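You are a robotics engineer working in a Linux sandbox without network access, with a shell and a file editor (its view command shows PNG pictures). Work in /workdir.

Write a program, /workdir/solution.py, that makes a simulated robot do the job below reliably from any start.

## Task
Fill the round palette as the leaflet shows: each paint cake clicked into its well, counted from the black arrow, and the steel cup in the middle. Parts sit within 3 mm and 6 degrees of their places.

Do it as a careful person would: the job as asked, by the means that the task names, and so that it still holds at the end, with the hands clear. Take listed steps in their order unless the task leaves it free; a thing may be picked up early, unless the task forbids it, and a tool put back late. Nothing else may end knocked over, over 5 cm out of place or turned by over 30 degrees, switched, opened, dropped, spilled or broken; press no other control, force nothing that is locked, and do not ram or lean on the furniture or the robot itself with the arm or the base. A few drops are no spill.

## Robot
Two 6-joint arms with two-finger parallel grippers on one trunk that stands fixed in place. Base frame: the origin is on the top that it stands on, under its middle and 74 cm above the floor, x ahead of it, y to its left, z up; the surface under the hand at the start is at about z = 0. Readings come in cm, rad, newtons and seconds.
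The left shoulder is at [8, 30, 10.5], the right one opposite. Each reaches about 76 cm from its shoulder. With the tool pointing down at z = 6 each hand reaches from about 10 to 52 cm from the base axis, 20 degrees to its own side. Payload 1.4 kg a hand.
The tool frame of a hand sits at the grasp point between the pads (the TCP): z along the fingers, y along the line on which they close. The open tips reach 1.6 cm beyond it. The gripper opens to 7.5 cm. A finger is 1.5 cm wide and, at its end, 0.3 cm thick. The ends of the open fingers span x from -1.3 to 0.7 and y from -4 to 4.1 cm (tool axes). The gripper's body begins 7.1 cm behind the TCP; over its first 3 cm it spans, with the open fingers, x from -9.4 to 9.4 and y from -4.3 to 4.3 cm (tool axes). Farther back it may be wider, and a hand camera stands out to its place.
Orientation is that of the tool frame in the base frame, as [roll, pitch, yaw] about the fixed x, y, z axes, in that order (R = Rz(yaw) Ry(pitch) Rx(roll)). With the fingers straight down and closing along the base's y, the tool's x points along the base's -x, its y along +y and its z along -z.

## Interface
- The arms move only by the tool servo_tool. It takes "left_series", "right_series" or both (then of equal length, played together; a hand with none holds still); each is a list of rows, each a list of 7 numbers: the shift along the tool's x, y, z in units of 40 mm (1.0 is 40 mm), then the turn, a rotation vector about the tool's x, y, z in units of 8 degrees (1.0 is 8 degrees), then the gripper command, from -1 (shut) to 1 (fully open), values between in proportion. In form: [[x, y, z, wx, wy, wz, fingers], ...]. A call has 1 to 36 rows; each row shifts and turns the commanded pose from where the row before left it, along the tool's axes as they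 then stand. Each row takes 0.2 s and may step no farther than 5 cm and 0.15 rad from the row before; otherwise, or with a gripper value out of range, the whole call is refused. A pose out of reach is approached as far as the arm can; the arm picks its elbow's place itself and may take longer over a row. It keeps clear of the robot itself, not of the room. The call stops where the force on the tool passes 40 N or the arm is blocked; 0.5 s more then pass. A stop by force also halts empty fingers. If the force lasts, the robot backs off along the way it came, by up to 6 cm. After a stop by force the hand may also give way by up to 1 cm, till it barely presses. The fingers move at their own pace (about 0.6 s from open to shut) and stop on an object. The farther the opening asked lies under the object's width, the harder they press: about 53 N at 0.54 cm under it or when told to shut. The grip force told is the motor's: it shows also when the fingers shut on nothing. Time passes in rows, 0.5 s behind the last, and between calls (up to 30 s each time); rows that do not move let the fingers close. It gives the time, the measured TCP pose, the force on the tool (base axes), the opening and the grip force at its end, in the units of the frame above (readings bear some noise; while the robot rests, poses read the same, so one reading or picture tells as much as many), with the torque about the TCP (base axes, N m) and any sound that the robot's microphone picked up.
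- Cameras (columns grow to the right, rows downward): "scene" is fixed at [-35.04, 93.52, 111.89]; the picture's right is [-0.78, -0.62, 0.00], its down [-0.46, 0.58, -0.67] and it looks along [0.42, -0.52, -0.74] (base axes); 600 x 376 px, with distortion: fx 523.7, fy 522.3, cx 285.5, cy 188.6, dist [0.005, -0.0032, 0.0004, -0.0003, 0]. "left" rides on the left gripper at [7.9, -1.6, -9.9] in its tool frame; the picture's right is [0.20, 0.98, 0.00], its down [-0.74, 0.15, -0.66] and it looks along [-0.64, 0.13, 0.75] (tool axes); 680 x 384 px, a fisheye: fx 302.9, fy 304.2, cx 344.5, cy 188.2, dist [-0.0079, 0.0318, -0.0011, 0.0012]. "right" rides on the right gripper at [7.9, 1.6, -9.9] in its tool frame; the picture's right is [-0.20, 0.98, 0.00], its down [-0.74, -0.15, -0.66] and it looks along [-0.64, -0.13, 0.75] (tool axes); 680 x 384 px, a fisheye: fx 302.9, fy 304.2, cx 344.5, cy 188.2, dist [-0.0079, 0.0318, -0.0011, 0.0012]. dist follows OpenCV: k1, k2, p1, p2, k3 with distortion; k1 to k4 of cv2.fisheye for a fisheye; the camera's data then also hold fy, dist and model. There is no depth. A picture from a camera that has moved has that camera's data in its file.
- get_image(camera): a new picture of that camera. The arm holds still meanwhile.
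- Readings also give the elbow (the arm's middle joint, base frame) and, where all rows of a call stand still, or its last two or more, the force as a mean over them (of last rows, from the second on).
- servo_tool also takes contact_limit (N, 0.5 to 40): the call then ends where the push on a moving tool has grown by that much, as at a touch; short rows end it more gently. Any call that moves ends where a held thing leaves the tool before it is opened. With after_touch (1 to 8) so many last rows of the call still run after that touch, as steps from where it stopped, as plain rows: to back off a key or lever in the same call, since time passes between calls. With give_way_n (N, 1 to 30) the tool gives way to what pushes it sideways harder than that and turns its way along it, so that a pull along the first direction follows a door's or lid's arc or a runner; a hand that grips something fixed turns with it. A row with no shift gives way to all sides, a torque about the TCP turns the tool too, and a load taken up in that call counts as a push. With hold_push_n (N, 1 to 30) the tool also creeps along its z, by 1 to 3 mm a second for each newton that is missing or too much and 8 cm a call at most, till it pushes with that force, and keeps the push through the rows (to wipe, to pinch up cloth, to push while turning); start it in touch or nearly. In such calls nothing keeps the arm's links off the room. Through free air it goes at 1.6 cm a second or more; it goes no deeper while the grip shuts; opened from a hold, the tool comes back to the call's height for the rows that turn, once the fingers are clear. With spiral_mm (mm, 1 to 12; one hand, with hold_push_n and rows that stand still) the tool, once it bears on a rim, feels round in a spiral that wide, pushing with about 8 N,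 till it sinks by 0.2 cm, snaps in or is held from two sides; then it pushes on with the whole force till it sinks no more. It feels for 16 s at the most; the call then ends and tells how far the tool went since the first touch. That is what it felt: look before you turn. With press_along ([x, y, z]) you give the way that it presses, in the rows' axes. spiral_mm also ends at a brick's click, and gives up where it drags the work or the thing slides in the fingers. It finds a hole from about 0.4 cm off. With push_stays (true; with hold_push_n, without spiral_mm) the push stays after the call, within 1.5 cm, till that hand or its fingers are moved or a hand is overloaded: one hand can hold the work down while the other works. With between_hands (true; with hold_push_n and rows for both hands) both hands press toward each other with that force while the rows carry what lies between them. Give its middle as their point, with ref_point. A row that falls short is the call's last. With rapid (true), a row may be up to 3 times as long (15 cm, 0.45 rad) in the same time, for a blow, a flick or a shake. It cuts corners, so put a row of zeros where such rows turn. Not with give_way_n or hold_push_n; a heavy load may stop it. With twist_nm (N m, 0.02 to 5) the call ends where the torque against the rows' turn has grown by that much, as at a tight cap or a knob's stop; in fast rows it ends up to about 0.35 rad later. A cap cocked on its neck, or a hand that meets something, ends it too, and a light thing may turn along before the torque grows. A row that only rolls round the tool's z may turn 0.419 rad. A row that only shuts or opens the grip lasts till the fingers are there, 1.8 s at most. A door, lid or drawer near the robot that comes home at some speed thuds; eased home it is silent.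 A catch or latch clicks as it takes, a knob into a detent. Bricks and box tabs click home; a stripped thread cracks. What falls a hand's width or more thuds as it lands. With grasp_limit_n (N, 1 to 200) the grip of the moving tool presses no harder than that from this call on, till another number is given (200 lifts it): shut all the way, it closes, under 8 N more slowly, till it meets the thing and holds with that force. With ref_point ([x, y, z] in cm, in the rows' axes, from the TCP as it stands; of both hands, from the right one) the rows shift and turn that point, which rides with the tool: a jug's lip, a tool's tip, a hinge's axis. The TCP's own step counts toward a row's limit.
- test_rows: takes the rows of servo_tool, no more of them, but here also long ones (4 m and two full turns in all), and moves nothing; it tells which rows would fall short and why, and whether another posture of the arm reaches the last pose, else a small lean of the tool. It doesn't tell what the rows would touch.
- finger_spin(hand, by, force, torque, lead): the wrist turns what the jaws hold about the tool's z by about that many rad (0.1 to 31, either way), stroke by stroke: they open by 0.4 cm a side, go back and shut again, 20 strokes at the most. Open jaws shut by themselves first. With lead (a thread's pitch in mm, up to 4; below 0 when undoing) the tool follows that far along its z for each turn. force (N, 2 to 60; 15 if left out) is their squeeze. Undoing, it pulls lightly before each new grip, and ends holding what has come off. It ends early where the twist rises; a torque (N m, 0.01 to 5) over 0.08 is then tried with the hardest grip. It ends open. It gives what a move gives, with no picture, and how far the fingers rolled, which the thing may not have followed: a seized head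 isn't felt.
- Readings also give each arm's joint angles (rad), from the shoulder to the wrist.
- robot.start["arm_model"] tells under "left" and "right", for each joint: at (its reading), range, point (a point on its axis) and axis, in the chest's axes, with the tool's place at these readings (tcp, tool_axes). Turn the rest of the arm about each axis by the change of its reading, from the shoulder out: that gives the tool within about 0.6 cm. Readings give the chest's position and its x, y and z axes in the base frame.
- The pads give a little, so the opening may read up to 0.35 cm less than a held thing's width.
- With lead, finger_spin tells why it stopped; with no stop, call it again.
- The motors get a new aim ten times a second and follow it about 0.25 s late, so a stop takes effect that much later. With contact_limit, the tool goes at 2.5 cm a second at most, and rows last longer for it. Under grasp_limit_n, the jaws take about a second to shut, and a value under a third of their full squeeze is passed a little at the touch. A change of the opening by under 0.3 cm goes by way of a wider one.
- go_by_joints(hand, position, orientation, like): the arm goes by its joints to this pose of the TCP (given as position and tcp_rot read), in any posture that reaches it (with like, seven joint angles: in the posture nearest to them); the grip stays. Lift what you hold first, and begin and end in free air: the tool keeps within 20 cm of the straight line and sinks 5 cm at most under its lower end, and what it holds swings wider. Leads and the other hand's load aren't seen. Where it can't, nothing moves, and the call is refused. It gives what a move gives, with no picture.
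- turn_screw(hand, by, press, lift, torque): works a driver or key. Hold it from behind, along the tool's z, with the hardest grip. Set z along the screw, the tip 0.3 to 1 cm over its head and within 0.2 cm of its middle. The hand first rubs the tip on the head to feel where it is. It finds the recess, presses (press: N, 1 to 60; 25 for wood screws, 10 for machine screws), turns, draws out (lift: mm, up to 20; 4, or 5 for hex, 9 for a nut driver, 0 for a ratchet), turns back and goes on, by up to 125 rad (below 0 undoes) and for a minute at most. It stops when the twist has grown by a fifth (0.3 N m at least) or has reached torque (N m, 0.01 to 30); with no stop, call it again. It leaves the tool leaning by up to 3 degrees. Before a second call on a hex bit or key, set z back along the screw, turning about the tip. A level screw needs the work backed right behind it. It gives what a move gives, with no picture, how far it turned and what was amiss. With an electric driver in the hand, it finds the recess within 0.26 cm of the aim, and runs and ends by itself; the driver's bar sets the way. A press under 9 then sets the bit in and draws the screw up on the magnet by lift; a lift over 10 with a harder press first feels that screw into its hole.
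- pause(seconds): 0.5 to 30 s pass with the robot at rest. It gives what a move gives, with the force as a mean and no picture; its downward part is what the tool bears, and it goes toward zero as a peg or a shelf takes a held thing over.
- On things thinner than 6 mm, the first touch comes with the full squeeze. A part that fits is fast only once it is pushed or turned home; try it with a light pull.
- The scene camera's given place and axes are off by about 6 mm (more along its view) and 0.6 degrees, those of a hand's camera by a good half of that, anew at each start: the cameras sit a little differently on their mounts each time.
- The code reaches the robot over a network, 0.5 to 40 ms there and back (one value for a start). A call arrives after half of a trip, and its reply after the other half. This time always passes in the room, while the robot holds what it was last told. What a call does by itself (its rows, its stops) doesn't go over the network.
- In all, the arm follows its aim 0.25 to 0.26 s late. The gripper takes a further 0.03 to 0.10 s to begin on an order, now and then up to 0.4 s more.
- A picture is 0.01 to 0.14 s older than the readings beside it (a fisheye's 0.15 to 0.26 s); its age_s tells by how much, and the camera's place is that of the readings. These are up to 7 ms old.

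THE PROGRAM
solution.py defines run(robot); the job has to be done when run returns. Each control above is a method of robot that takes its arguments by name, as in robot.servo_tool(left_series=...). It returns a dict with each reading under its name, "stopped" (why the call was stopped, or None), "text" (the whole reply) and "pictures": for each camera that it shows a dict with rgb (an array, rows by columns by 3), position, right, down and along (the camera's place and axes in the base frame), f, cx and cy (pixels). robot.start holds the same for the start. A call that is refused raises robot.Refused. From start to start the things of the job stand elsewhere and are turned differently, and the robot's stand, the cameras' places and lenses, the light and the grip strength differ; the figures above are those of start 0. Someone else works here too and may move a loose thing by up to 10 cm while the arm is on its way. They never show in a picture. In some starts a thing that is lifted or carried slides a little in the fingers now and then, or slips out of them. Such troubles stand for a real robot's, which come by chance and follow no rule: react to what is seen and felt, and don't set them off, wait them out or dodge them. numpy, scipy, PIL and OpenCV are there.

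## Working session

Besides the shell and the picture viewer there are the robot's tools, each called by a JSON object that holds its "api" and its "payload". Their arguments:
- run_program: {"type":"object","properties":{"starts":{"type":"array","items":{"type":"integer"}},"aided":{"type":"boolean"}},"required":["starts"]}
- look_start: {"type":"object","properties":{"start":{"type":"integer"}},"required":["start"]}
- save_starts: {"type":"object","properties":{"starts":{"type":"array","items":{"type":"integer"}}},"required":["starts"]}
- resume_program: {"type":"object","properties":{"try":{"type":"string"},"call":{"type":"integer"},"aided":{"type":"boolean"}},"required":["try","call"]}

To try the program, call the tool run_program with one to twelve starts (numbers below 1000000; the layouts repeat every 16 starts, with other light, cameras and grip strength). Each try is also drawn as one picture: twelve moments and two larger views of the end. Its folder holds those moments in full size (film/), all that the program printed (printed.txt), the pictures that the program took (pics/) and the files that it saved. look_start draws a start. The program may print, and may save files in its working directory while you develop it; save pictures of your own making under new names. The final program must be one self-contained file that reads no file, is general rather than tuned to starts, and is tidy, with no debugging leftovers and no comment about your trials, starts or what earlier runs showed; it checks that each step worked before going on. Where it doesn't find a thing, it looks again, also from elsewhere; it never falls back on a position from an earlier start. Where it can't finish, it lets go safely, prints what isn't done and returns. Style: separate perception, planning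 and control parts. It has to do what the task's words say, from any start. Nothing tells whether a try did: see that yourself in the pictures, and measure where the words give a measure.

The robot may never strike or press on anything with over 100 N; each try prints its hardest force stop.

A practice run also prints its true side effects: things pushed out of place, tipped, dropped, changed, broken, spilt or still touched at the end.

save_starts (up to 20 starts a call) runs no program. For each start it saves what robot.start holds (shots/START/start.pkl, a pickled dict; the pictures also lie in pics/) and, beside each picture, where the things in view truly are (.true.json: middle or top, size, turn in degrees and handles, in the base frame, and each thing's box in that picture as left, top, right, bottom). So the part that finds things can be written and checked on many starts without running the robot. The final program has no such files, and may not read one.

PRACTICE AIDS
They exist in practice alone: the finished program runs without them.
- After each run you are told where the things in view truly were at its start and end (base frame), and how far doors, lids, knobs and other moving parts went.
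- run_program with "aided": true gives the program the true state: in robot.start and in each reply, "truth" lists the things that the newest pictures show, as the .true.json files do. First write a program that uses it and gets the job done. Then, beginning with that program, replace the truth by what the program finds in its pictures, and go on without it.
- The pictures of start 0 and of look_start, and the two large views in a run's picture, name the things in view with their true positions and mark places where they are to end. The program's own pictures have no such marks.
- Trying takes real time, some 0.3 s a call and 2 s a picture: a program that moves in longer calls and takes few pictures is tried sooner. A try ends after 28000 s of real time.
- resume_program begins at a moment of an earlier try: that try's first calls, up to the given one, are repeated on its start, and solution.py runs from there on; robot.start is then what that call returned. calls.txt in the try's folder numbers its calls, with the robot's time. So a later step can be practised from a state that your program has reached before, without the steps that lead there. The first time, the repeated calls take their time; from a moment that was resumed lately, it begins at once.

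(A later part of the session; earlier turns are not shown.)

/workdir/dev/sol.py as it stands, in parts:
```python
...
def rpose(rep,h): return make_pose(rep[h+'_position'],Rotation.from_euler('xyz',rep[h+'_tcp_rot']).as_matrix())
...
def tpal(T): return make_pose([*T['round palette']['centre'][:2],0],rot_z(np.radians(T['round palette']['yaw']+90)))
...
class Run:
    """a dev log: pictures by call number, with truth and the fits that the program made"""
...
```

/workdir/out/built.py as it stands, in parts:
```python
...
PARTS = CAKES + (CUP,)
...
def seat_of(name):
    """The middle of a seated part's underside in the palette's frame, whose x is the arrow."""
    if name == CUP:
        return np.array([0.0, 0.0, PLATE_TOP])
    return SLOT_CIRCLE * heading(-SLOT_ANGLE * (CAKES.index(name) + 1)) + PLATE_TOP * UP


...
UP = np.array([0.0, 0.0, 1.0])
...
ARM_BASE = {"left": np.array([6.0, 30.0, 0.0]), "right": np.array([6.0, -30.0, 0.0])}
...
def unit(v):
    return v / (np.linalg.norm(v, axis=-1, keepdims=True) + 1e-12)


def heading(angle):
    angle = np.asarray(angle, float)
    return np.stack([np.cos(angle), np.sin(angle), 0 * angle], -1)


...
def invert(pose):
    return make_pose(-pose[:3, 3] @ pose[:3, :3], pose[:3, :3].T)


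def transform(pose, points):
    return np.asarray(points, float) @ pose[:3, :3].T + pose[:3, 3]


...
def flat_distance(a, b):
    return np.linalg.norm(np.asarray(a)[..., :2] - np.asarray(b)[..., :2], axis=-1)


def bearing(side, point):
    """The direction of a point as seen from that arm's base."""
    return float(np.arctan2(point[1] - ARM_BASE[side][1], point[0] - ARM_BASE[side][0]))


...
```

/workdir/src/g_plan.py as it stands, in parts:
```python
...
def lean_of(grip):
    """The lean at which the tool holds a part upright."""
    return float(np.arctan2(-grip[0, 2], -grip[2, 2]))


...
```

{"api": "run_program", "payload": {"starts": [1,2,3,4,5,7,9,15], "aided": true}}

```text
start 1: the program ran to its end; ended at 573 s after 409 calls; force stops 0; side effects: none; picture: runs/010_start1/film.png
truly, at the start (base frame, cm): round palette middle [34.2, -16.9, 1.0], turned -93.0 degrees; steel water cup middle [28.3, -37.7, 2.4], turned 18.0 degrees; yellow paint cake middle [44.4, -38.4, 0.9], turned -54.0 degrees; orange paint cake middle [10.6, -16.5, 0.9], turned -92.0 degrees; pink paint cake middle [28.4, 3.6, 1.5], turned 138.0 degrees; purple paint cake middle [35.7, 8.1, 1.5], turned 130.0 degrees; blue paint cake middle [37.0, -42.6, 1.5], turned 104.0 degrees; teal paint cake middle [51.5, 13.3, 0.9], turned 87.0 degrees; green paint cake middle [11.7, -10.1, 0.9], turned 132.0 degrees; brown paint cake middle [39.2, 0.2, 1.5], turned 88.0 degrees; black paint cake middle [13.5, -23.9, 0.9], turned 87.0 degrees; white paint cake middle [13.7, 10.9, 0.9], turned -178.0 degrees; second cake board middle [30.4, -40.2, 0.5], turned -84.0 degrees; colour wheel leaflet middle [57.3, -13.3, 13.3], turned -90.0 degrees; first cake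 board middle [30.7, 4.8, 0.5], turned -95.0 degrees
truly, at the end (base frame, cm): round palette middle [34.2, -16.9, 1.0], turned -93.0 degrees; steel water cup middle [34.2, -17.0, 3.0], turned 60.0 degrees; yellow paint cake middle [40.9, -21.2, 2.1], turned -18.0 degrees; orange paint cake middle [37.8, -24.0, 2.1], turned -124.0 degrees; red paint cake middle [33.8, -24.9, 2.1], turned -65.0 degrees; pink paint cake middle [29.9, -23.6, 2.1], turned 98.0 degrees; purple paint cake middle [27.1, -20.5, 2.1], turned 114.0 degrees; blue paint cake middle [26.2, -16.5, 2.1], turned -174.0 degrees; teal paint cake middle [27.5, -12.5, 2.1], turned 78.0 degrees; green paint cake middle [30.6, -9.8, 2.1], turned 99.0 degrees; brown paint cake middle [34.6, -8.9, 2.1], turned 82.0 degrees; black paint cake middle [38.6, -10.2, 2.1], turned 116.0 degrees; white paint cake middle [41.3, -13.3, 2.1], turned 140.0 degrees; second cake board middle [30.4, -40.2, 0.5], turned -84.0 degrees; first cake board middle [30.7, 4.8, 0.5], turned -95.0 degrees
blue: it is not under the hand
blue: it is not where it was seen
blue: a move was stopped (stopped in row 7 (right hand): the arm was blocked (forearm on the other arm); the commanded pose is now the measured one)
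blue: a move was stopped (stopped in row 5 (right hand): the held thing left the tool; the commanded pose is now the measured one)
white: it did not enter its well
The palette is filled.

start 2: the program ran to its end; ended at 454 s after 294 calls; force stops 0; side effects: none; picture: runs/010_start2/film.png
truly, at the start (base frame, cm): round palette middle [31.2, -6.6, 1.0], turned -88.0 degrees; steel water cup middle [38.4, -23.3, 2.4], turned 134.0 degrees; yellow paint cake middle [47.4, -34.2, 0.9], turned -124.0 degrees; orange paint cake middle [33.2, 17.1, 1.5], turned -97.0 degrees; red paint cake middle [21.7, -44.4, 0.9], turned -27.0 degrees; pink paint cake middle [12.3, 6.0, 0.9], turned -132.0 degrees; purple paint cake middle [49.6, 27.2, 0.9], turned 138.0 degrees; blue paint cake middle [46.0, -1.8, 0.9], turned 5.0 degrees; teal paint cake middle [39.4, 10.8, 1.5], turned 141.0 degrees; green paint cake middle [35.2, -42.5, 0.9], turned -57.0 degrees; brown paint cake middle [13.6, 11.8, 0.9], turned 68.0 degrees; black paint cake middle [15.5, -14.7, 0.9], turned -37.0 degrees; white paint cake middle [22.1, 18.6, 1.5], turned -108.0 degrees; second cake board middle [31.5, -28.0, 0.5], turned -90.0 degrees; first cake board middle [30.7, 16.0, 0.5], turned -92.0 degrees; colour wheel leaflet middle [59.7, -4.7, 13.3], turned -87.0 degrees
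truly, at the end (base frame, cm): round palette middle [32.0, -5.3, 1.0], turned -91.0 degrees; steel water cup middle [32.1, -5.3, 3.0], turned 166.0 degrees; yellow paint cake middle [38.9, -9.4, 2.1], turned -90.0 degrees; orange paint cake middle [35.9, -12.3, 2.1], turned -120.0 degrees; red paint cake middle [31.9, -13.3, 2.1], turned 45.0 degrees; pink paint cake middle [27.9, -12.2, 2.1], turned -178.0 degrees; purple paint cake middle [25.0, -9.3, 2.1], turned 73.0 degrees; blue paint cake middle [24.0, -5.3, 2.1], turned 19.0 degrees; teal paint cake middle [25.1, -1.3, 2.1], turned 106.0 degrees; green paint cake middle [28.1, 1.6, 2.1], turned 20.0 degrees; brown paint cake middle [32.1, 2.6, 2.1], turned 37.0 degrees; black paint cake middle [36.1, 1.5, 2.1], turned -4.0 degrees; white paint cake middle [39.0, -1.4, 2.1], turned -130.0 degrees; second cake board middle [31.5, -28.0, 0.5], turned -90.0 degrees; first cake board middle [30.7, 16.0, 0.5], turned -92.0 degrees
black: a move was stopped (stopped in row 1 (right hand): the held thing left the tool; the commanded pose is now the measured one)
The palette is filled.

start 3: the program ran to its end; ended at 601 s after 396 calls; force stops 1, the hardest at 40 N; side effects: none; picture: runs/010_start3/film.png
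truly, at the start (base frame, cm): round palette middle [35.4, -2.1, 1.0], turned -87.0 degrees; steel water cup middle [37.4, -20.5, 2.4], turned -119.0 degrees; yellow paint cake middle [22.3, -29.1, 1.5], turned -22.0 degrees; orange paint cake middle [42.5, 34.4, 0.9], turned 151.0 degrees; red paint cake middle [27.1, -27.9, 1.5], turned 25.0 degrees; pink paint cake middle [34.5, 37.6, 0.9], turned 65.0 degrees; purple paint cake middle [37.3, 32.1, 0.9], turned -175.0 degrees; blue paint cake middle [5.9, -13.4, 0.9], turned 91.0 degrees; teal paint cake middle [20.9, -0.3, 0.9], turned 130.0 degrees; green paint cake middle [14.5, -0.9, 0.9], turned 45.0 degrees; brown paint cake middle [14.2, 24.8, 0.9], turned 97.0 degrees; black paint cake middle [36.7, -28.5, 1.5], turned -151.0 degrees; white paint cake middle [25.6, 16.2, 1.5], turned 63.0 degrees; second cake board middle [31.5, -23.0, 0.5], turned -90.0 degrees; first cake board middle [31.5, 21.0, 0.5], turned -90.0 degrees; colour wheel leaflet middle [58.9, 2.7, 13.3], turned -89.0 degrees
truly, at the end (base frame, cm): round palette middle [35.8, -1.9, 1.0], turned -87.0 degrees; steel water cup middle [35.8, -2.0, 3.0], turned -92.0 degrees; yellow paint cake middle [42.9, -5.6, 2.1], turned 43.0 degrees; orange paint cake middle [40.1, -8.6, 2.1], turned 106.0 degrees; red paint cake middle [36.1, -9.9, 2.1], turned 52.0 degrees; pink paint cake middle [32.1, -9.0, 2.1], turned -8.0 degrees; purple paint cake middle [29.0, -6.2, 2.1], turned 122.0 degrees; blue paint cake middle [27.8, -2.3, 2.1], turned 73.0 degrees; teal paint cake middle [28.7, 1.8, 2.1], turned 120.0 degrees; green paint cake middle [31.5, 4.8, 2.1], turned 24.0 degrees; brown paint cake middle [35.4, 6.1, 2.1], turned 53.0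 degrees; black paint cake middle [39.4, 5.2, 2.1], turned -117.0 degrees; white paint cake middle [42.5, 2.4, 2.1], turned -141.0 degrees; second cake board middle [31.5, -23.0, 0.5], turned -90.0 degrees; first cake board middle [31.5, 21.0, 0.5], turned -90.0 degrees
green: a move was stopped (stopped in row 1 (right hand): the force on the tool passed its limit at 40 N (the readings are from after the stop); the commanded pose is now the measured one)
brown: a move was stopped (stopped in row 4 (left hand): the held thing left the tool; the commanded pose is now the measured one)
white: a move was stopped (stopped in row 4 (left hand): the held thing left the tool; the commanded pose is now the measured one)
white: it is not where it was seen
white: it is not where it was seen
white: a move was stopped (stopped in row 7 (left hand): the held thing left the tool; the commanded pose is now the measured one)
The palette is filled.

start 4: the program ran to its end; ended at 679 s after 438 calls; force stops 0; side effects: none; picture: runs/010_start4/film.png
truly, at the start (base frame, cm): round palette middle [30.9, -8.0, 1.0], turned -90.0 degrees; steel water cup middle [39.7, -30.1, 2.4], turned 77.0 degrees; yellow paint cake middle [35.1, -39.9, 0.9], turned -98.0 degrees; orange paint cake middle [4.6, 11.7, 0.9], turned 115.0 degrees; red paint cake middle [15.3, -23.0, 0.9], turned -110.0 degrees; pink paint cake middle [33.6, 11.3, 1.5], turned 42.0 degrees; purple paint cake middle [15.1, 22.5, 0.9], turned 116.0 degrees; blue paint cake middle [45.5, -12.7, 0.9], turned 34.0 degrees; teal paint cake middle [41.0, 30.6, 0.9], turned -34.0 degrees; green paint cake middle [17.0, -16.2, 0.9], turned -33.0 degrees; brown paint cake middle [46.6, 12.2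, 0.9], turned -47.0 degrees; black paint cake middle [24.3, -43.8, 0.9], turned -180.0 degrees; white paint cake middle [38.5, 13.5, 1.5], turned 113.0 degrees; second cake board middle [31.5, -28.0, 0.5], turned -90.0 degrees; first cake board middle [31.5, 16.0, 0.5], turned -90.0 degrees; colour wheel leaflet middle [60.1, -4.5, 13.3], turned -89.0 degrees
truly, at the end (base frame, cm): round palette middle [30.9, -7.9, 1.0], turned -90.0 degrees; steel water cup middle [30.9, -7.9, 3.0], turned 118.0 degrees; yellow paint cake middle [37.9, -11.8, 2.1], turned -50.0 degrees; orange paint cake middle [35.0, -14.8, 2.1], turned 28.0 degrees; red paint cake middle [31.0, -15.9, 2.1], turned -81.0 degrees; pink paint cake middle [27.0, -14.9, 2.1], turned 12.0 degrees; purple paint cake middle [24.0, -12.0, 2.1], turned 53.0 degrees; blue paint cake middle [22.9, -8.0, 2.1], turned 74.0 degrees; teal paint cake middle [23.9, -4.0, 2.1], turned -99.0 degrees; green paint cake middle [26.8, -1.0, 2.1], turned -28.0 degrees; brown paint cake middle [30.8, 0.1, 2.1], turned -75.0 degrees; black paint cake middle [34.8, -0.9, 2.1], turned -99.0 degrees; white paint cake middle [37.8, -3.8, 2.1], turned 54.0 degrees; second cake board middle [31.5, -28.0, 0.5], turned -90.0 degrees; first cake board middle [31.5, 16.0, 0.5], turned -90.0 degrees
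brown: a move was stopped (stopped in row 3 (left hand): the held thing left the tool; the commanded pose is now the measured one)
brown: a move was stopped (stopped in row 4 (right hand): the held thing left the tool; the commanded pose is now the measured one)
brown: a move was stopped (stopped in row 4 (right hand): the held thing left the tool; the commanded pose is now the measured one)
black: a move was stopped (stopped in row 4 (right hand): the held thing left the tool; the commanded pose is now the measured one)
white: a move was stopped (stopped in row 4 (left hand): the held thing left the tool; the commanded pose is now the measured one)
white: it is not where it was seen
The palette is filled.

start 5: the program ran to its end; ended at 506 s after 342 calls; force stops 0; side effects: none; picture: runs/010_start5/film.png
truly, at the start (base frame, cm): round palette middle [31.8, -4.8, 1.0], turned -90.0 degrees; steel water cup middle [37.1, -42.1, 1.8], turned 129.0 degrees; yellow paint cake middle [24.2, -23.9, 1.5], turned 109.0 degrees; orange paint cake middle [8.5, 14.1, 0.9], turned -137.0 degrees; red paint cake middle [34.9, -33.1, 1.5], turned -48.0 degrees; pink paint cake middle [39.6, 11.9, 1.5], turned -75.0 degrees; purple paint cake middle [28.7, 10.9, 1.5], turned -105.0 degrees; blue paint cake middle [2.9, -18.1, 0.9], turned -94.0 degrees; teal paint cake middle [34.9, 21.1, 1.5], turned -126.0 degrees; green paint cake middle [45.7, -17.6, 0.9], turned 71.0 degrees; brown paint cake middle [51.2, 16.8, 0.9], turned -107.0 degrees; black paint cake middle [33.9, -24.6, 1.5], turned -58.0 degrees; white paint cake middle [45.8, 25.0, 0.9], turned -64.0 degrees; second cake board middle [30.4, -26.6, 0.5], turned -94.0 degrees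; first cake board middle [31.5, 16.0, 0.5], turned -90.0 degrees; colour wheel leaflet middle [59.8, -8.3, 13.3], turned -87.0 degrees
truly, at the end (base frame, cm): round palette middle [31.8, -4.8, 1.0], turned -90.0 degrees; steel water cup middle [31.9, -4.9, 3.0], turned -164.0 degrees; yellow paint cake middle [38.8, -8.8, 2.1], turned 135.0 degrees; orange paint cake middle [35.9, -11.7, 2.1], turned 156.0 degrees; red paint cake middle [31.9, -12.8, 2.1], turned -7.0 degrees; pink paint cake middle [27.9, -11.8, 2.1], turned -109.0 degrees; purple paint cake middle [24.9, -8.9, 2.1], turned -128.0 degrees; blue paint cake middle [23.8, -4.9, 2.1], turned 167.0 degrees; teal paint cake middle [24.9, -0.9, 2.1], turned -167.0 degrees; green paint cake middle [27.8, 2.1, 2.1], turned 120.0 degrees; brown paint cake middle [31.8, 3.2, 2.1], turned -102.0 degrees; black paint cake middle [35.8, 2.1, 2.1], turned -33.0 degrees; white paint cake middle [38.7, -0.8, 2.1], turned -99.0 degrees; second cake board middle [30.4, -26.6, 0.5], turned -94.0 degrees; first cake board middle [31.5, 16.0, 0.5], turned -90.0 degrees
truly, parts that move: light switch rocker turns from -7 (shut) to 7 (open) degrees: 7 at the start, 7 to 7 on the way, 7 at the end
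purple: it is not under the hand
black: a move was stopped (stopped in row 4 (right hand): the held thing left the tool; the commanded pose is now the measured one)
The palette is filled.

start 7: the program ran to its end; ended at 489 s after 366 calls; force stops 0; side effects: none; picture: runs/010_start7/film.png
truly, at the start (base frame, cm): round palette middle [31.5, -16.0, 1.0], turned -90.0 degrees; steel water cup middle [46.8, -51.6, 1.8], turned 147.0 degrees; yellow paint cake middle [39.3, -41.9, 1.5], turned 126.0 degrees; orange paint cake middle [34.0, 18.9, 0.9], turned 55.0 degrees; red paint cake middle [15.0, -32.3, 0.9], turned -79.0 degrees; pink paint cake middle [49.6, 10.4, 0.9], turned -14.0 degrees; purple paint cake middle [17.9, 11.0, 0.9], turned -164.0 degrees; blue paint cake middle [45.0, -27.2, 0.9], turned 8.0 degrees; teal paint cake middle [45.1, -0.7, 0.9], turned 78.0 degrees; green paint cake middle [36.3, -33.8, 1.5], turned -156.0 degrees; black paint cake middle [29.8, -53.5, 0.9], turned -125.0 degrees; white paint cake middle [20.0, 18.4, 0.9], turned -2.0 degrees; second cake board middle [31.5, -38.0, 0.5], turned -90.0 degrees; colour wheel leaflet middle [58.9, -15.9, 13.3], turned -92.0 degrees; first cake board middle [31.5, 6.0, 0.5], turned -90.0 degrees
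truly, at the end (base frame, cm): round palette middle [31.5, -16.0, 1.0], turned -90.0 degrees; steel water cup middle [31.4, -16.0, 3.0], turned -153.0 degrees; yellow paint cake middle [38.4, -20.0, 2.1], turned 163.0 degrees; orange paint cake middle [35.5, -22.9, 2.1], turned 9.0 degrees; red paint cake middle [31.5, -24.0, 2.1], turned -19.0 degrees; pink paint cake middle [27.5, -22.9, 2.1], turned -110.0 degrees; purple paint cake middle [24.6, -20.0, 2.1], turned 162.0 degrees; blue paint cake middle [23.5, -16.0, 2.1], turned 52.0 degrees; teal paint cake middle [24.6, -12.0, 2.1], turned 84.0 degrees; green paint cake middle [27.5, -9.1, 2.1], turned -107.0 degrees; brown paint cake middle [31.5, -8.0, 2.1], turned 0.0 degrees; black paint cake middle [35.5, -9.1, 2.1], turned -48.0 degrees; white paint cake middle [38.4, -12.0, 2.1], turned -35.0 degrees; second cake board middle [31.5, -38.0, 0.5], turned -90.0 degrees; first cake board middle [31.5, 6.0, 0.5], turned -90.0 degrees
orange: it did not enter its well
cup: a move was stopped (stopped in row 9 (right hand): the held thing left the tool; the commanded pose is now the measured one)
The palette is filled.

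start 9: the program ran to its end; ended at 587 s after 406 calls; force stops 1, the hardest at 40 N; side effects: none; picture: runs/010_start9/film.png
truly, at the start (base frame, cm): round palette middle [31.3, 8.0, 1.0], turned -94.0 degrees; steel water cup middle [10.2, -5.2, 1.8], turned 46.0 degrees; yellow paint cake middle [17.0, 12.4, 0.9], turned 159.0 degrees; orange paint cake middle [45.4, 8.0, 0.9], turned 93.0 degrees; red paint cake middle [46.4, -17.6, 0.9], turned 68.0 degrees; pink paint cake middle [18.1, 27.8, 0.9], turned 52.0 degrees; purple paint cake middle [30.7, 28.2, 1.5], turned 28.0 degrees; blue paint cake middle [40.0, -23.3, 1.5], turned -19.0 degrees; teal paint cake middle [17.2, -1.0, 0.9], turned 12.0 degrees; green paint cake middle [27.7, -20.6, 1.5], turned 97.0 degrees; brown paint cake middle [55.7, 36.5, 0.9], turned -66.0 degrees; black paint cake middle [16.4, -7.8, 0.9], turned 9.0 degrees; white paint cake middle [26.7, 32.8, 1.5], turned -76.0 degrees; first cake board middle [31.5, 31.0, 0.5], turned -90.0 degrees; second cake board middle [32.9, -16.2, 0.5], turned -101.0 degrees; colour wheel leaflet middle [59.0, 11.5, 13.3], turned -88.0 degrees
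truly, at the end (base frame, cm): round palette middle [31.3, 8.0, 1.0], turned -94.0 degrees; steel water cup middle [31.3, 7.9, 3.0], turned 89.0 degrees; yellow paint cake middle [37.9, 3.5, 2.1], turned 177.0 degrees; orange paint cake middle [34.8, 0.8, 2.1], turned 77.0 degrees; red paint cake middle [30.7, 0.0, 2.1], turned 158.0 degrees; pink paint cake middle [14.1, 7.6, 0.9], turned -40.0 degrees; purple paint cake middle [24.1, 4.6, 2.1], turned -1.0 degrees; blue paint cake middle [23.4, 8.6, 2.1], turned 36.0 degrees; teal paint cake middle [24.7, 12.5, 2.1], turned 10.0 degrees; green paint cake middle [27.9, 15.2, 2.1], turned 139.0 degrees; brown paint cake middle [32.0, 16.0, 2.1], turned -33.0 degrees; black paint cake middle [35.9, 14.6, 2.1], turned 57.0 degrees; white paint cake middle [38.6, 11.5, 2.1], turned -115.0 degrees; first cake board middle [31.5, 31.0, 0.5], turned -90.0 degrees; second cake board middle [32.9, -16.2, 0.5], turned -101.0 degrees
orange: a move was stopped (stopped in row 1 (left hand): the force on the tool passed its limit at 40 N (the readings are from after the stop); the commanded pose is now the measured one)
orange: a move was stopped (stopped in row 4 (right hand): the held thing left the tool; the commanded pose is now the measured one)
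Not done: pink.

start 15: the program ran to its end; ended at 629 s after 416 calls; force stops 0; side effects: none; picture: runs/010_start15/film.png
truly, at the start (base frame, cm): round palette middle [31.5, 14.0, 1.0], turned -90.0 degrees; steel water cup middle [50.4, -18.7, 1.8], turned -32.0 degrees; yellow paint cake middle [8.3, 3.3, 0.9], turned 55.0 degrees; orange paint cake middle [45.7, 45.8, 0.9], turned -145.0 degrees; red paint cake middle [8.3, 8.4, 0.9], turned 3.0 degrees; pink paint cake middle [46.1, 21.5, 0.9], turned -166.0 degrees; purple paint cake middle [14.1, 9.7, 0.9], turned 99.0 degrees; blue paint cake middle [8.0, -7.9, 0.9], turned -105.0 degrees; teal paint cake middle [44.9, 9.4, 0.9], turned 179.0 degrees; green paint cake middle [27.3, -13.3, 1.5], turned -13.0 degrees; brown paint cake middle [24.2, 35.1, 1.5], turned -128.0 degrees; black paint cake middle [45.3, -3.6, 0.9], turned 124.0 degrees; white paint cake middle [29.9, 35.5, 1.5], turned -143.0 degrees; first cake board middle [29.7, 34.9, 0.5], turned -87.0 degrees; colour wheel leaflet middle [59.7, 15.2, 13.3], turned -89.0 degrees; second cake board middle [31.5, -8.0, 0.5], turned -90.0 degrees
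truly, at the end (base frame, cm): round palette middle [31.5, 14.0, 1.0], turned -90.0 degrees; steel water cup middle [31.4, 14.0, 3.0], turned 13.0 degrees; yellow paint cake middle [38.4, 10.0, 2.1], turned 166.0 degrees; orange paint cake middle [35.5, 7.1, 2.1], turned 155.0 degrees; red paint cake middle [31.5, 6.0, 2.1], turned -29.0 degrees; pink paint cake middle [27.5, 7.1, 2.1], turned 160.0 degrees; purple paint cake middle [24.6, 10.0, 2.1], turned 122.0 degrees; blue paint cake middle [14.4, -8.0, 0.9], turned -91.0 degrees; teal paint cake middle [24.6, 18.0, 2.1], turned 178.0 degrees; green paint cake middle [27.5, 20.9, 2.1], turned 39.0 degrees; brown paint cake middle [31.5, 22.0, 2.1], turned -172.0 degrees; black paint cake middle [35.5, 20.9, 2.1], turned 149.0 degrees; white paint cake middle [38.4, 18.0, 2.1], turned -177.0 degrees; first cake board middle [29.7, 34.9, 0.5], turned -87.0 degrees; second cake board middle [31.5, -8.0, 0.5], turned -90.0 degrees
truly, parts that move: light switch rocker turns from -7 (shut) to 7 (open) degrees: 7 at the start, 7 to 7 on the way, 7 at the end
cup: it is not where it was seen
Not done: blue.
```

```bash
cd /workdir; c() { cut -c1-${1:-160}; }; grep -B14 -A3 "forearm on" runs/010_start1/out.txt | grep -v " pal " | head -16 | c; echo; grep -B5 -A1 -m1 "passed its" runs/010_start3/out.txt | c; echo;  grep -B5 -A1 -m1 "passed its" runs/010_start9/out.txt | c; echo; grep -A16 -m1 "== insert pink" runs/010_start9/out.txt | c; echo; grep -A14 -m1 "== insert blue" runs/010_start15/out.txt | c
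```

```text
157    call right t 220.2 12 F [1.6, 1.1, 14.7] w 0.02 ['heard: snap']
160   fit purple [ 28.16 -19.66   1.37] [-0. -0.  1.] 80 0.68 True true [27.1, -20.5, 2.1] tilt 0
160 == pick blue t 224.3 [ 39.06 -41.34   0.3 ] true [37.0, -42.6, 1.5] tilt 0
162   stand right lean 0.15 turn 0.00 cost 0.03 [0.  0.  6.5] err [-0.13  0.14  0.24]
163   fit blue [ 39.03 -41.2    0.64] [-0.  0.  1.] 84 0.81 True true [37.0, -42.6, 1.5] tilt 0
164    MOVED blue [37.0, -42.6, 1.5] [28.4, -43.2, 1.5] 104.0 102.0 tilt 0
165   fit blue [ 39.05 -41.19   0.65] [-0.  0.  1.] 82 0.00 False true [28.4, -43.2, 1.5] tilt 0
165 !! SETBACK it is not under the hand
166 == pick blue t 232.2 [ 39.03 -41.2    0.64] true [28.4, -43.2, 1.5] tilt 0
168   stand right lean 0.15 turn 0.00 cost 0.03 [0.  0.  6.5] err [ 0.04 -0.04  0.15]
169 !! SETBACK it is not where it was seen
169 == survey None t 233.7
184    call left t 248.3  F [2.5, -0.4, 0.9] w 7.49 ['the left forearm leant on something, up to 21 N', 'stops so far: 1', 'stopped in row 7 (right hand): the a
184 !! SETBACK a move was stopped (stopped in row 7 (right hand): the arm was blocked (forearm on the other arm); the commanded pose is now the measured one)
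184 == survey None t 248.3
186    call left t 252.8  F [0.1, 1.5, 0.3] w 7.49 ['stops so far: 1']

181   rel [0.05 0.11 6.64] true [0.09 0.25 6.55] 0
183   fit green [ 0.21 -0.03  2.42] [-0.14 -0.   -0.99] 52 0.75 True true [31.0, 4.7, 3.0] tilt 0
183   pal [-0.04 -0.03  0.1 ] [ 0.44  0.15 -0.05] 331 0.82 True
183   rel [-0.08 -0.02  1.05] true [-0.02  0.06  0.95] 0
185    call right t 283.1 12 F [-1.4, -1.3, 11.6] w 2.44 ['heard: snap']
186    call right t 283.9  F [4.4, 6.3, 0.4] w 3.56 ['stops so far: 1, the hardest at 40 N', 'stopped in row 1 (right hand): the force on the tool passed its li
186 !! SETBACK a move was stopped (stopped in row 1 (right hand): the force on the tool passed its limit at 40 N (the readings are from after the stop); the com

60   rel [ 0.01 -0.1   6.67] true [-0.02 -0.08  6.55] 0
62   fit orange [0.49 0.02 2.46] [-0.3   0.   -0.96] 54 0.94 True true [34.7, 0.8, 3.1] tilt 0
62   pal [-0.04  0.05  0.09] [-0.25  0.2   0.04] 355 0.84 True
62   rel [-0.12 -0.02  1.11] true [-0.13  0.02  1.05] 0
64    call left t 100.0 12 F [-3.2, 2.3, 14.0] w 2.44 ['heard: snap']
65    call left t 100.7  F [-0.3, 1.4, 2.0] w 3.19 ['stops so far: 1, the hardest at 40 N', 'stopped in row 1 (left hand): the force on the tool passed its limi
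65 !! SETBACK a move was stopped (stopped in row 1 (left hand): the force on the tool passed its limit at 40 N (the readings are from after the stop); the comma

136 == insert pink t 202.1
136   stand None 0
136 == set_down pink t 202.1
138    call left t 205.9  F [-1.1, 3.3, -1.7] w 2.44 ['stops so far: 1, the hardest at 40 N']
138   stand left lean 0.15 turn 0.00 cost 0.00 [0.  0.  6.5] err [-0.08  0.06 -0.05]
139    call left t 208.1  F [-0.5, 0.6, 1.5] w 2.44 ['stops so far: 1, the hardest at 40 N']
140    call left t 210.6 3 F [-1.5, 0.6, 0.9] w 2.44 ['stops so far: 1, the hardest at 40 N']
141    call left t 212.2  F [-0.4, 0.3, 1.4] w 3.53 ['stops so far: 1, the hardest at 40 N']
142    call left t 214.3  F [-0.3, 0.0, -2.5] w 3.53 ['stops so far: 1, the hardest at 40 N']
142 == pick pink t 214.3 [13.98  7.95  0.48] true [14.2, 7.7, 0.9] tilt 0
144    call left t 215.8  F [-0.1, -0.1, -1.6] w 4.84 ['stops so far: 1, the hardest at 40 N']
144   stand left lean 0.15 turn 0.00 cost 3.00 [0.  0.  6.5] err [ 0.03  0.03 -0.  ]
145   fit pink [14.03  8.04  0.48] [-0.  0.  1.] 80 0.79 True true [14.2, 7.7, 0.9] tilt 0
146    call left t 218.3  F [-1.6, -0.1, 1.1] w 4.84 ['stops so far: 1, the hardest at 40 N']
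147   fit pink [14.05  8.04  0.31] [0. 0. 1.] 82 0.67 True true [14.2, 7.7, 0.9] tilt 0
148    call left t 219.7  F [0.0, -0.1, 2.2] w 4.84 ['stops so far: 1, the hardest at 40 N']
149    call left t 221.3  F [0.2, -2.8, 2.0] w 2.45 ['stops so far: 1, the hardest at 40 N']

131 == insert blue t 209.4
131   stand None 0
131 == set_down blue t 209.4
133   stand left lean 0.14 turn 0.00 cost 0.00 [0.  0.  6.5] err [0.03 0.22 0.13]
135    call left t 215.6 3 F [1.3, -4.1, 3.7] w 2.47 []
137 == pick blue t 219.6 [13.87 -8.03  0.48] true [14.4, -8.0, 0.9] tilt 0
139   stand left lean 0.15 turn 0.00 cost 3.00 [0.  0.  6.5] err [0.1  0.03 0.12]
140   fit blue [13.98 -8.04  0.63] [-0.  0.  1.] 80 0.78 True true [14.4, -8.0, 0.9] tilt 0
142   fit blue [13.95 -7.96  0.55] [-0.  0.  1.] 82 0.79 True true [14.4, -8.0, 0.9] tilt 0
145    MOVED blue [14.3, -8.1, 0.9] [14.4, -8.1, 7.1] -95.0 -94.0 tilt 0
145 == insert blue t 228.7
145   stand None 0
145 == set_down blue t 228.7
147   stand left lean 0.15 turn 0.00 cost 0.00 [0.  0.  6.5] err [-0.04  0.02  0.16]
149    call left t 234.7 3 F [1.2, -4.4, 7.5] w 2.45 []
```

```bash
cd /workdir; cat > dev/t_slip.py <<'E'
from sol import *
for name in sys.argv[1:]:
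    name=name.split('/')[-1]; R=Run(name)
    for i,(n,k,o) in enumerate(R.log):
        if n=='servo_tool' and o['stopped'] and 'left the tool' in o['stopped']:
            h='left' if 'left_series' in k else 'right'; a=rpose(R.rep[i-1],h); T=R.T[i-1]
            m=min((m for m in PARTS if m in T),key=lambda m:np.linalg.norm(T[m]['centre']-a[:3,3])); j=i+1
            while j<len(R.log)-1 and not (R.log[j][0]=='get_image' and any(m in x['name'] for x in R.log[j][2].get('truth',[]))): j+=1
            print(name,i,m,'rows',len(k[h+'_series']),o['stopped'][11:18],'before',T[m]['centre'],T[m]['tilt'],'tool z %.1f->%.1f'%(a[2,3],o[h+'_position'][2]),'w',o[h+'_grip_width'],'after',R.T[j][m]['centre'],R.T[j][m]['tilt'])
E
python dev/t_slip.py runs/010_* | cut -c1-170
```

```text
010_start1 233 blue rows 9 row 5 ( before [26.2, -16.5, 2.1] 0 tool z 3.1->5.2 w 3.54 after [26.2, -16.5, 2.1] 0
010_start2 232 brown rows 25 row 1 ( before [30.7, 1.4, 8.0] 23 tool z 9.4->10.0 w 3.46 after [32.1, 2.7, 2.1] 0
010_start3 224 brown rows 9 row 4 ( before [34.9, 5.9, 2.1] 0 tool z 3.1->4.3 w 3.48 after [34.9, 5.9, 2.2] 0
010_start3 280 white rows 9 row 4 ( before [42.1, 2.4, 2.1] 0 tool z 2.8->4.1 w 3.52 after [42.1, 2.4, 2.1] 0
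010_start3 349 white rows 9 row 7 ( before [42.0, 2.4, 2.1] 0 tool z 2.9->7.5 w 3.5 after [44.8, 7.1, 0.9] 180
010_start4 230 brown rows 9 row 3 ( before [30.9, 0.0, 2.1] 0 tool z 3.7->4.1 w 3.44 after [30.9, 0.0, 2.1] 0
010_start4 251 brown rows 9 row 4 ( before [30.9, 0.0, 2.1] 0 tool z 3.1->4.4 w 3.5 after [30.9, 0.0, 2.1] 0
010_start4 268 brown rows 9 row 4 ( before [30.9, 0.0, 2.1] 0 tool z 3.2->4.5 w 3.46 after [30.9, 0.0, 2.1] 0
010_start4 303 black rows 9 row 4 ( before [34.9, -1.0, 2.1] 0 tool z 3.2->4.5 w 3.45 after [34.9, -1.0, 2.1] 0
010_start4 342 white rows 9 row 4 ( before [37.9, -3.9, 2.1] 0 tool z 3.6->4.8 w 3.47 after [37.9, -3.9, 2.1] 0
010_start5 275 black rows 9 row 4 ( before [35.8, 2.1, 2.1] 0 tool z 3.7->4.8 w 3.48 after [35.8, 2.1, 2.1] 0
010_start7 343 cup rows 9 row 9 ( before [47.0, -51.5, 1.8] 0 tool z 3.0->9.7 w 0.0 after [46.8, -50.1, 1.8] 0
010_start9 88 orange rows 9 row 4 ( before [34.8, 0.8, 2.1] 0 tool z 3.2->4.3 w 3.45 after [34.8, 0.8, 2.1] 0
```

```bash
cd /workdir; cat > dev/t_push.py <<'E'
from sol import *
for name in sys.argv[1:]:
    R=Run(name); print(name)
    for i,(n,k,o) in enumerate(R.log):
        if k.get('hold_push_n',0)>=4:
            h='left' if 'left_series' in k else 'right'; a=rpose(R.rep[i-1],h); fw=heading(bearing(h,a[:3,3])); B=np.c_[fw,np.cross(UP,fw),UP]; s=''
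            for m in range(i,i+3):
                if R.log[m][0]!='servo_tool': s+=' pic'; continue
                q=R.log[m][2]
                if len(R.log[m][1].get(h+'_series',[]))>6 and m>i: s+=' LOST'*bool(q['stopped']); break
                s+=' [%d,%d,%d'%tuple(np.round(100*(rpose(q,h)[:3,3]-a[:3,3])@B))+' F%.0f w%.2f%s%s]'%(q[h+'_ft_force'][2],q[h+'_grip_width'],' snap'*('snap' in q['text'])+' pop'*('pop' in q['text']),' STOP'*bool(q['stopped']))
            print(' ',i,h[0],int(flat_distance(a[:3,3],ARM_BASE[h])),s)
E
python dev/t_push.py 010_start2 010_start4 | cut -c1-150; sed -n '/== insert brown/,/== pick white/p' runs/010_start2/out.txt | grep -v " pal \|fit" | cut -c1-140 | tail -22
```

```text
010_start2
  43 r 38  [-6,0,-92 F14 w2.46 snap] [-8,31,-91 F13 w3.54]
  65 l 51  [-1,-4,-97 F13 w2.45] pic [2,-11,-74 F-0 w3.53]
  77 r 34  [-13,-4,-66 F14 w0.02 snap]
  95 r 30  [-11,5,-95 F13 w2.45 snap] [-1,1,-132 F1 w3.54]
  114 r 27  [-1,-5,-88 F14 w2.47 snap] [11,-7,-119 F2 w3.53]
  136 l 44  [-8,-2,-91 F9 w2.45] pic [-10,-3,-71 F1 w3.53]
  151 l 45  [-11,-4,-72 F13 w0.01 snap]
  170 r 29  [-6,-2,-87 F11 w2.45 snap] [-9,-1,-121 F-1 w3.54]
  189 l 37  [-7,-1,-100 F15 w2.45 snap] [-5,-1,-86 F2 w3.54]
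  210 r 37  [-13,3,-86 F13 w2.44 snap] [-5,7,-130 F2 w3.58]
  228 r 40  [-13,0,-99 F14 w2.43 snap] [-5,2,-159 F4 w3.52]
  249 l 41  [-14,-9,-103 F15 w2.46 snap] [-18,-14,-93 F2 w3.52]
  269 l 45  [5,5,-99 F12 w2.47 snap] [-1,6,-94 F1 w3.54]
  289 r 36  [6,4,-103 F7 w4.49] pic [13,2,-131 F-0 w5.47]
010_start4
  44 r 36  [-1,9,-100 F13 w2.46 snap] [-2,31,-99 F13 w3.53]
  63 r 32  [-10,9,-99 F13 w2.47 snap] [-8,7,-136 F3 w3.56]
  81 r 28  [-8,1,-83 F14 w2.46 snap] [-12,-5,-105 F2 w3.55]
  105 l 50  [11,-3,-89 F13 w2.44] pic [13,20,-88 F9 w3.54]
  117 r 25  [-5,-2,-55 F14 w0.00 snap]
  138 l 46  [-11,-5,-110 F12 w2.45 snap] [-11,-13,-120 F12 w3.57]
  157 r 27  [-13,-1,-87 F13 w2.45] pic [-10,-30,-87 F11 w3.52]
  169 l 42  [0,2,-77 F14 w0.01 snap]
  188 l 39  [-8,-4,-98 F14 w2.45 snap] [-6,-33,-95 F13 w3.54]
  207 r 35  [-16,5,-79 F13 w2.44 snap] [-14,-2,-120 F3 w3.55]
  228 l 39  [-5,0,-97 F14 w2.43 snap] [7,-1,-147 F5 w3.53] LOST
  249 r 38  [-15,5,-89 F14 w2.44 snap] [-26,6,-159 F0 w3.57] LOST
  266 r 38  [-13,0,-65 F14 w2.45 snap] [-8,1,-112 F-1 w3.55] LOST
  283 r 38  [-11,9,-93 F13 w2.42 snap] [-16,3,-144 F2 w3.52]
  301 r 40  [-14,8,-99 F12 w2.45 snap] [-19,8,-142 F5 w3.59] LOST
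  320 l 42  [-17,-9,-96 F15 w2.45 snap] [-13,-7,-126 F6 w3.54]
  340 l 46  [-1,-4,-102 F14 w2.43 snap] [-3,-3,-145 F4 w3.58] LOST
  413 r 40  [-12,-3,-89 F11 w2.47 snap] [-20,-4,-137 F2 w3.50]
  433 r 32  [-1,-3,-102 F6 w4.43] pic [-7,-6,-135 F0 w5.51]
231 == pick black t 355.1 [ 14.98 -14.54   0.3 ] true [15.5, -14.7, 0.9] tilt 0
232    MOVED round palette [31.3, -5.9, 4.5] [32.0, -5.3, 1.0] -87.0 -91.0 tilt 0
232    MOVED yellow [38.0, -10.1, 5.9] [38.9, -9.4, 2.1] -86.0 -90.0 tilt 0
232    MOVED orange [35.3, -12.9, 4.3] [35.9, -12.3, 2.1] -117.0 -120.0 tilt 0
232    MOVED red [31.5, -13.8, 3.1] [31.9, -13.3, 2.1] 46.0 45.0 tilt 0
232    MOVED pink [27.6, -12.7, 2.5] [27.9, -12.2, 2.1] -178.0 -178.0 tilt 0
232    MOVED purple [24.6, -9.9, 2.7] [25.0, -9.3, 2.1] 77.0 73.0 tilt 0
232    MOVED blue [23.3, -6.1, 3.7] [24.0, -5.3, 2.1] 19.0 19.0 tilt 0
232    MOVED teal [24.1, -2.3, 5.2] [25.1, -1.3, 2.1] 110.0 106.0 tilt 0
232    MOVED green [26.8, 0.4, 6.7] [28.1, 1.6, 2.1] 20.0 20.0 tilt 0
232    MOVED brown [30.7, 1.4, 8.0] [32.1, 2.7, 2.1] 37.0 37.0 tilt 0
232    call right t 356.8  F [-3.7, -4.4, -2.5] w 3.46 ['stopped in row 1 (right hand): the held thing left the tool; the commanded pose is 
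232 !! SETBACK a move was stopped (stopped in row 1 (right hand): the held thing left the tool; the commanded pose is now the measured one)
232 == pick black t 356.8 [ 14.98 -14.54   0.3 ] true [15.5, -14.7, 0.9] tilt 0
235   stand left lean 0.15 turn 0.00 cost 0.00 [0.  0.  6.5] err [ 0.05 -0.1   0.15]
242    MOVED black [15.6, -14.8, 0.9] [15.5, -14.5, 7.0] -38.0 -38.0 tilt 0
242 == insert black t 378.1
244   stand left lean 0.15 turn 0.00 cost 0.00 [0.  0.  6.5] err [-0.16  0.05  0.06]
245   rel [-1.15 -0.9   6.63] true [-1.12 -1.01  6.45] 0
247   rel [-0.09  0.04  1.17] true [-0.04 -0.09  1.05] 1
249    call left t 387.4 12 F [1.8, -2.7, 15.2] w 2.46 ['heard: snap']
252 == pick white t 391.7 [22.03 19.18  0.3 ] true [22.1, 18.6, 1.5] tilt 0
```

```bash
cd /workdir; cat > dev/t_push2.py <<'E'
from sol import *
A=[]
for name in sys.argv[1:]:
    R=Run(name.split('/')[-1])
    for i,(n,k,o) in enumerate(R.log):
        h='left' if 'left_series' in k else 'right'
        if k.get('hold_push_n',0)>=8 and 2<o[h+'_grip_width']<3:
            e=[e for e in R.ev if e[0]=='fit' and e[1]<i][-1]; p=[p for p in R.ev if p[0]=='pal' and p[1]==e[1]][-1]
            tool=invert(p[4])@p[3]@invert(R.cal.mounts[h]); held=e[4]; T=R.T[e[1]]; fw=unit(-tool[:3,0]*[1,1,0]); B=np.c_[fw,np.cross(UP,fw),UP]
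            err=(transform(tool@held,.85*UP)-transform(invert(tpal(T)),T[e[2]]['centre']))@B if T else np.zeros(3)
            tool=tool@invert(rpose(R.rep[e[1]],h))@rpose(o,h)
            A.append([('snap' in o['text']),-transform(invert(held),[.7,0,1.6])[2]*-1,(tool@held)[2,3]-1.2,transform(tool,[.7,0,1.6])[2],lean_of(held),flat_distance(o[h+'_position'],ARM_BASE[h]),T[e[2]]['tilt'] if T else 0,*err,*((tool@held)[:3,3]-seat_of(e[2]))@B[:,:2]])
A=np.array(A); print('snap grip bottom tip lean r tilt err3 end2'); s=A[:,0]>0; print(s.sum(),A[s].mean(0),A[s].std(0),sep='\n'); print(A[~s])
E
python dev/t_push2.py runs/010_* | cut -c1-150
```

```text
snap grip bottom tip lean r tilt err3 end2
85
[ 1.    0.77 -0.09  1.88  0.18 36.96  0.71 -0.06 -0.    0.03 -0.08  0.01]
[0.   0.08 0.07 0.11 0.1  7.32 0.59 0.07 0.05 0.06 0.07 0.06]
[[  0.     0.69  -0.1    1.79   0.16  35.93   0.     0.04  -0.    -0.03   0.06   0.02]
 [  0.     0.71  -0.12   1.78   0.31  22.68   1.     0.04  -0.06  -0.06   0.1    0.03]
 [  0.     0.6   -0.04   1.75   0.45  47.83   0.     0.11  -0.    -0.07  -0.03   0.02]
 [  0.     0.65  -0.05   1.8    0.16  31.37   0.    -0.01   0.05  -0.06   0.01  -0.06]
 [  0.     0.57   0.68   2.45   0.15  38.68   1.    -0.14   0.05   0.22   0.02  -0.03]
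 [  0.     0.66  -0.15   1.7    0.45  51.92   1.     0.01  -0.09   0.02  -0.06  -0.01]
 [  0.     0.47   0.08   1.74   0.15  44.65   1.    -0.03  -0.04   0.01  -0.04  -0.03]
 [  0.     0.81  -0.2    1.81   0.31  45.11 180.    -0.04   0.05  -0.05   0.02   0.03]
 [  0.     0.6   -0.16   1.64   0.3   50.24   1.    -0.04  -0.04  -0.03  -0.14  -0.02]
 [  0.     0.61  -0.     1.81   0.14  27.13   0.    -0.06   0.08  -0.01  -0.03  -0.08]
 [  0.     0.61  -0.12   1.69   0.15  42.87   1.    -0.15  -0.07   0.01  -0.01  -0.07]
 [  0.     0.54  -0.02   1.72   0.46  36.48   0.    -0.05   0.06  -0.04   0.03  -0.01]
 [  0.     0.45   0.48   2.13   0.46  30.01   2.    -0.18  -0.03   0.06   0.05   0.06]
 [  0.     0.47   0.08   1.75   0.46  29.77   2.    -0.21  -0.05   0.07  -0.15   0.05]
 [  0.     0.65  -0.01   1.84   0.15  29.55   1.    -0.05   0.05   0.01  -0.02   0.09]
 [  0.     0.72  -0.16   1.76   0.31  36.71   1.     0.14  -0.06  -0.12   0.11  -0.04]]
```

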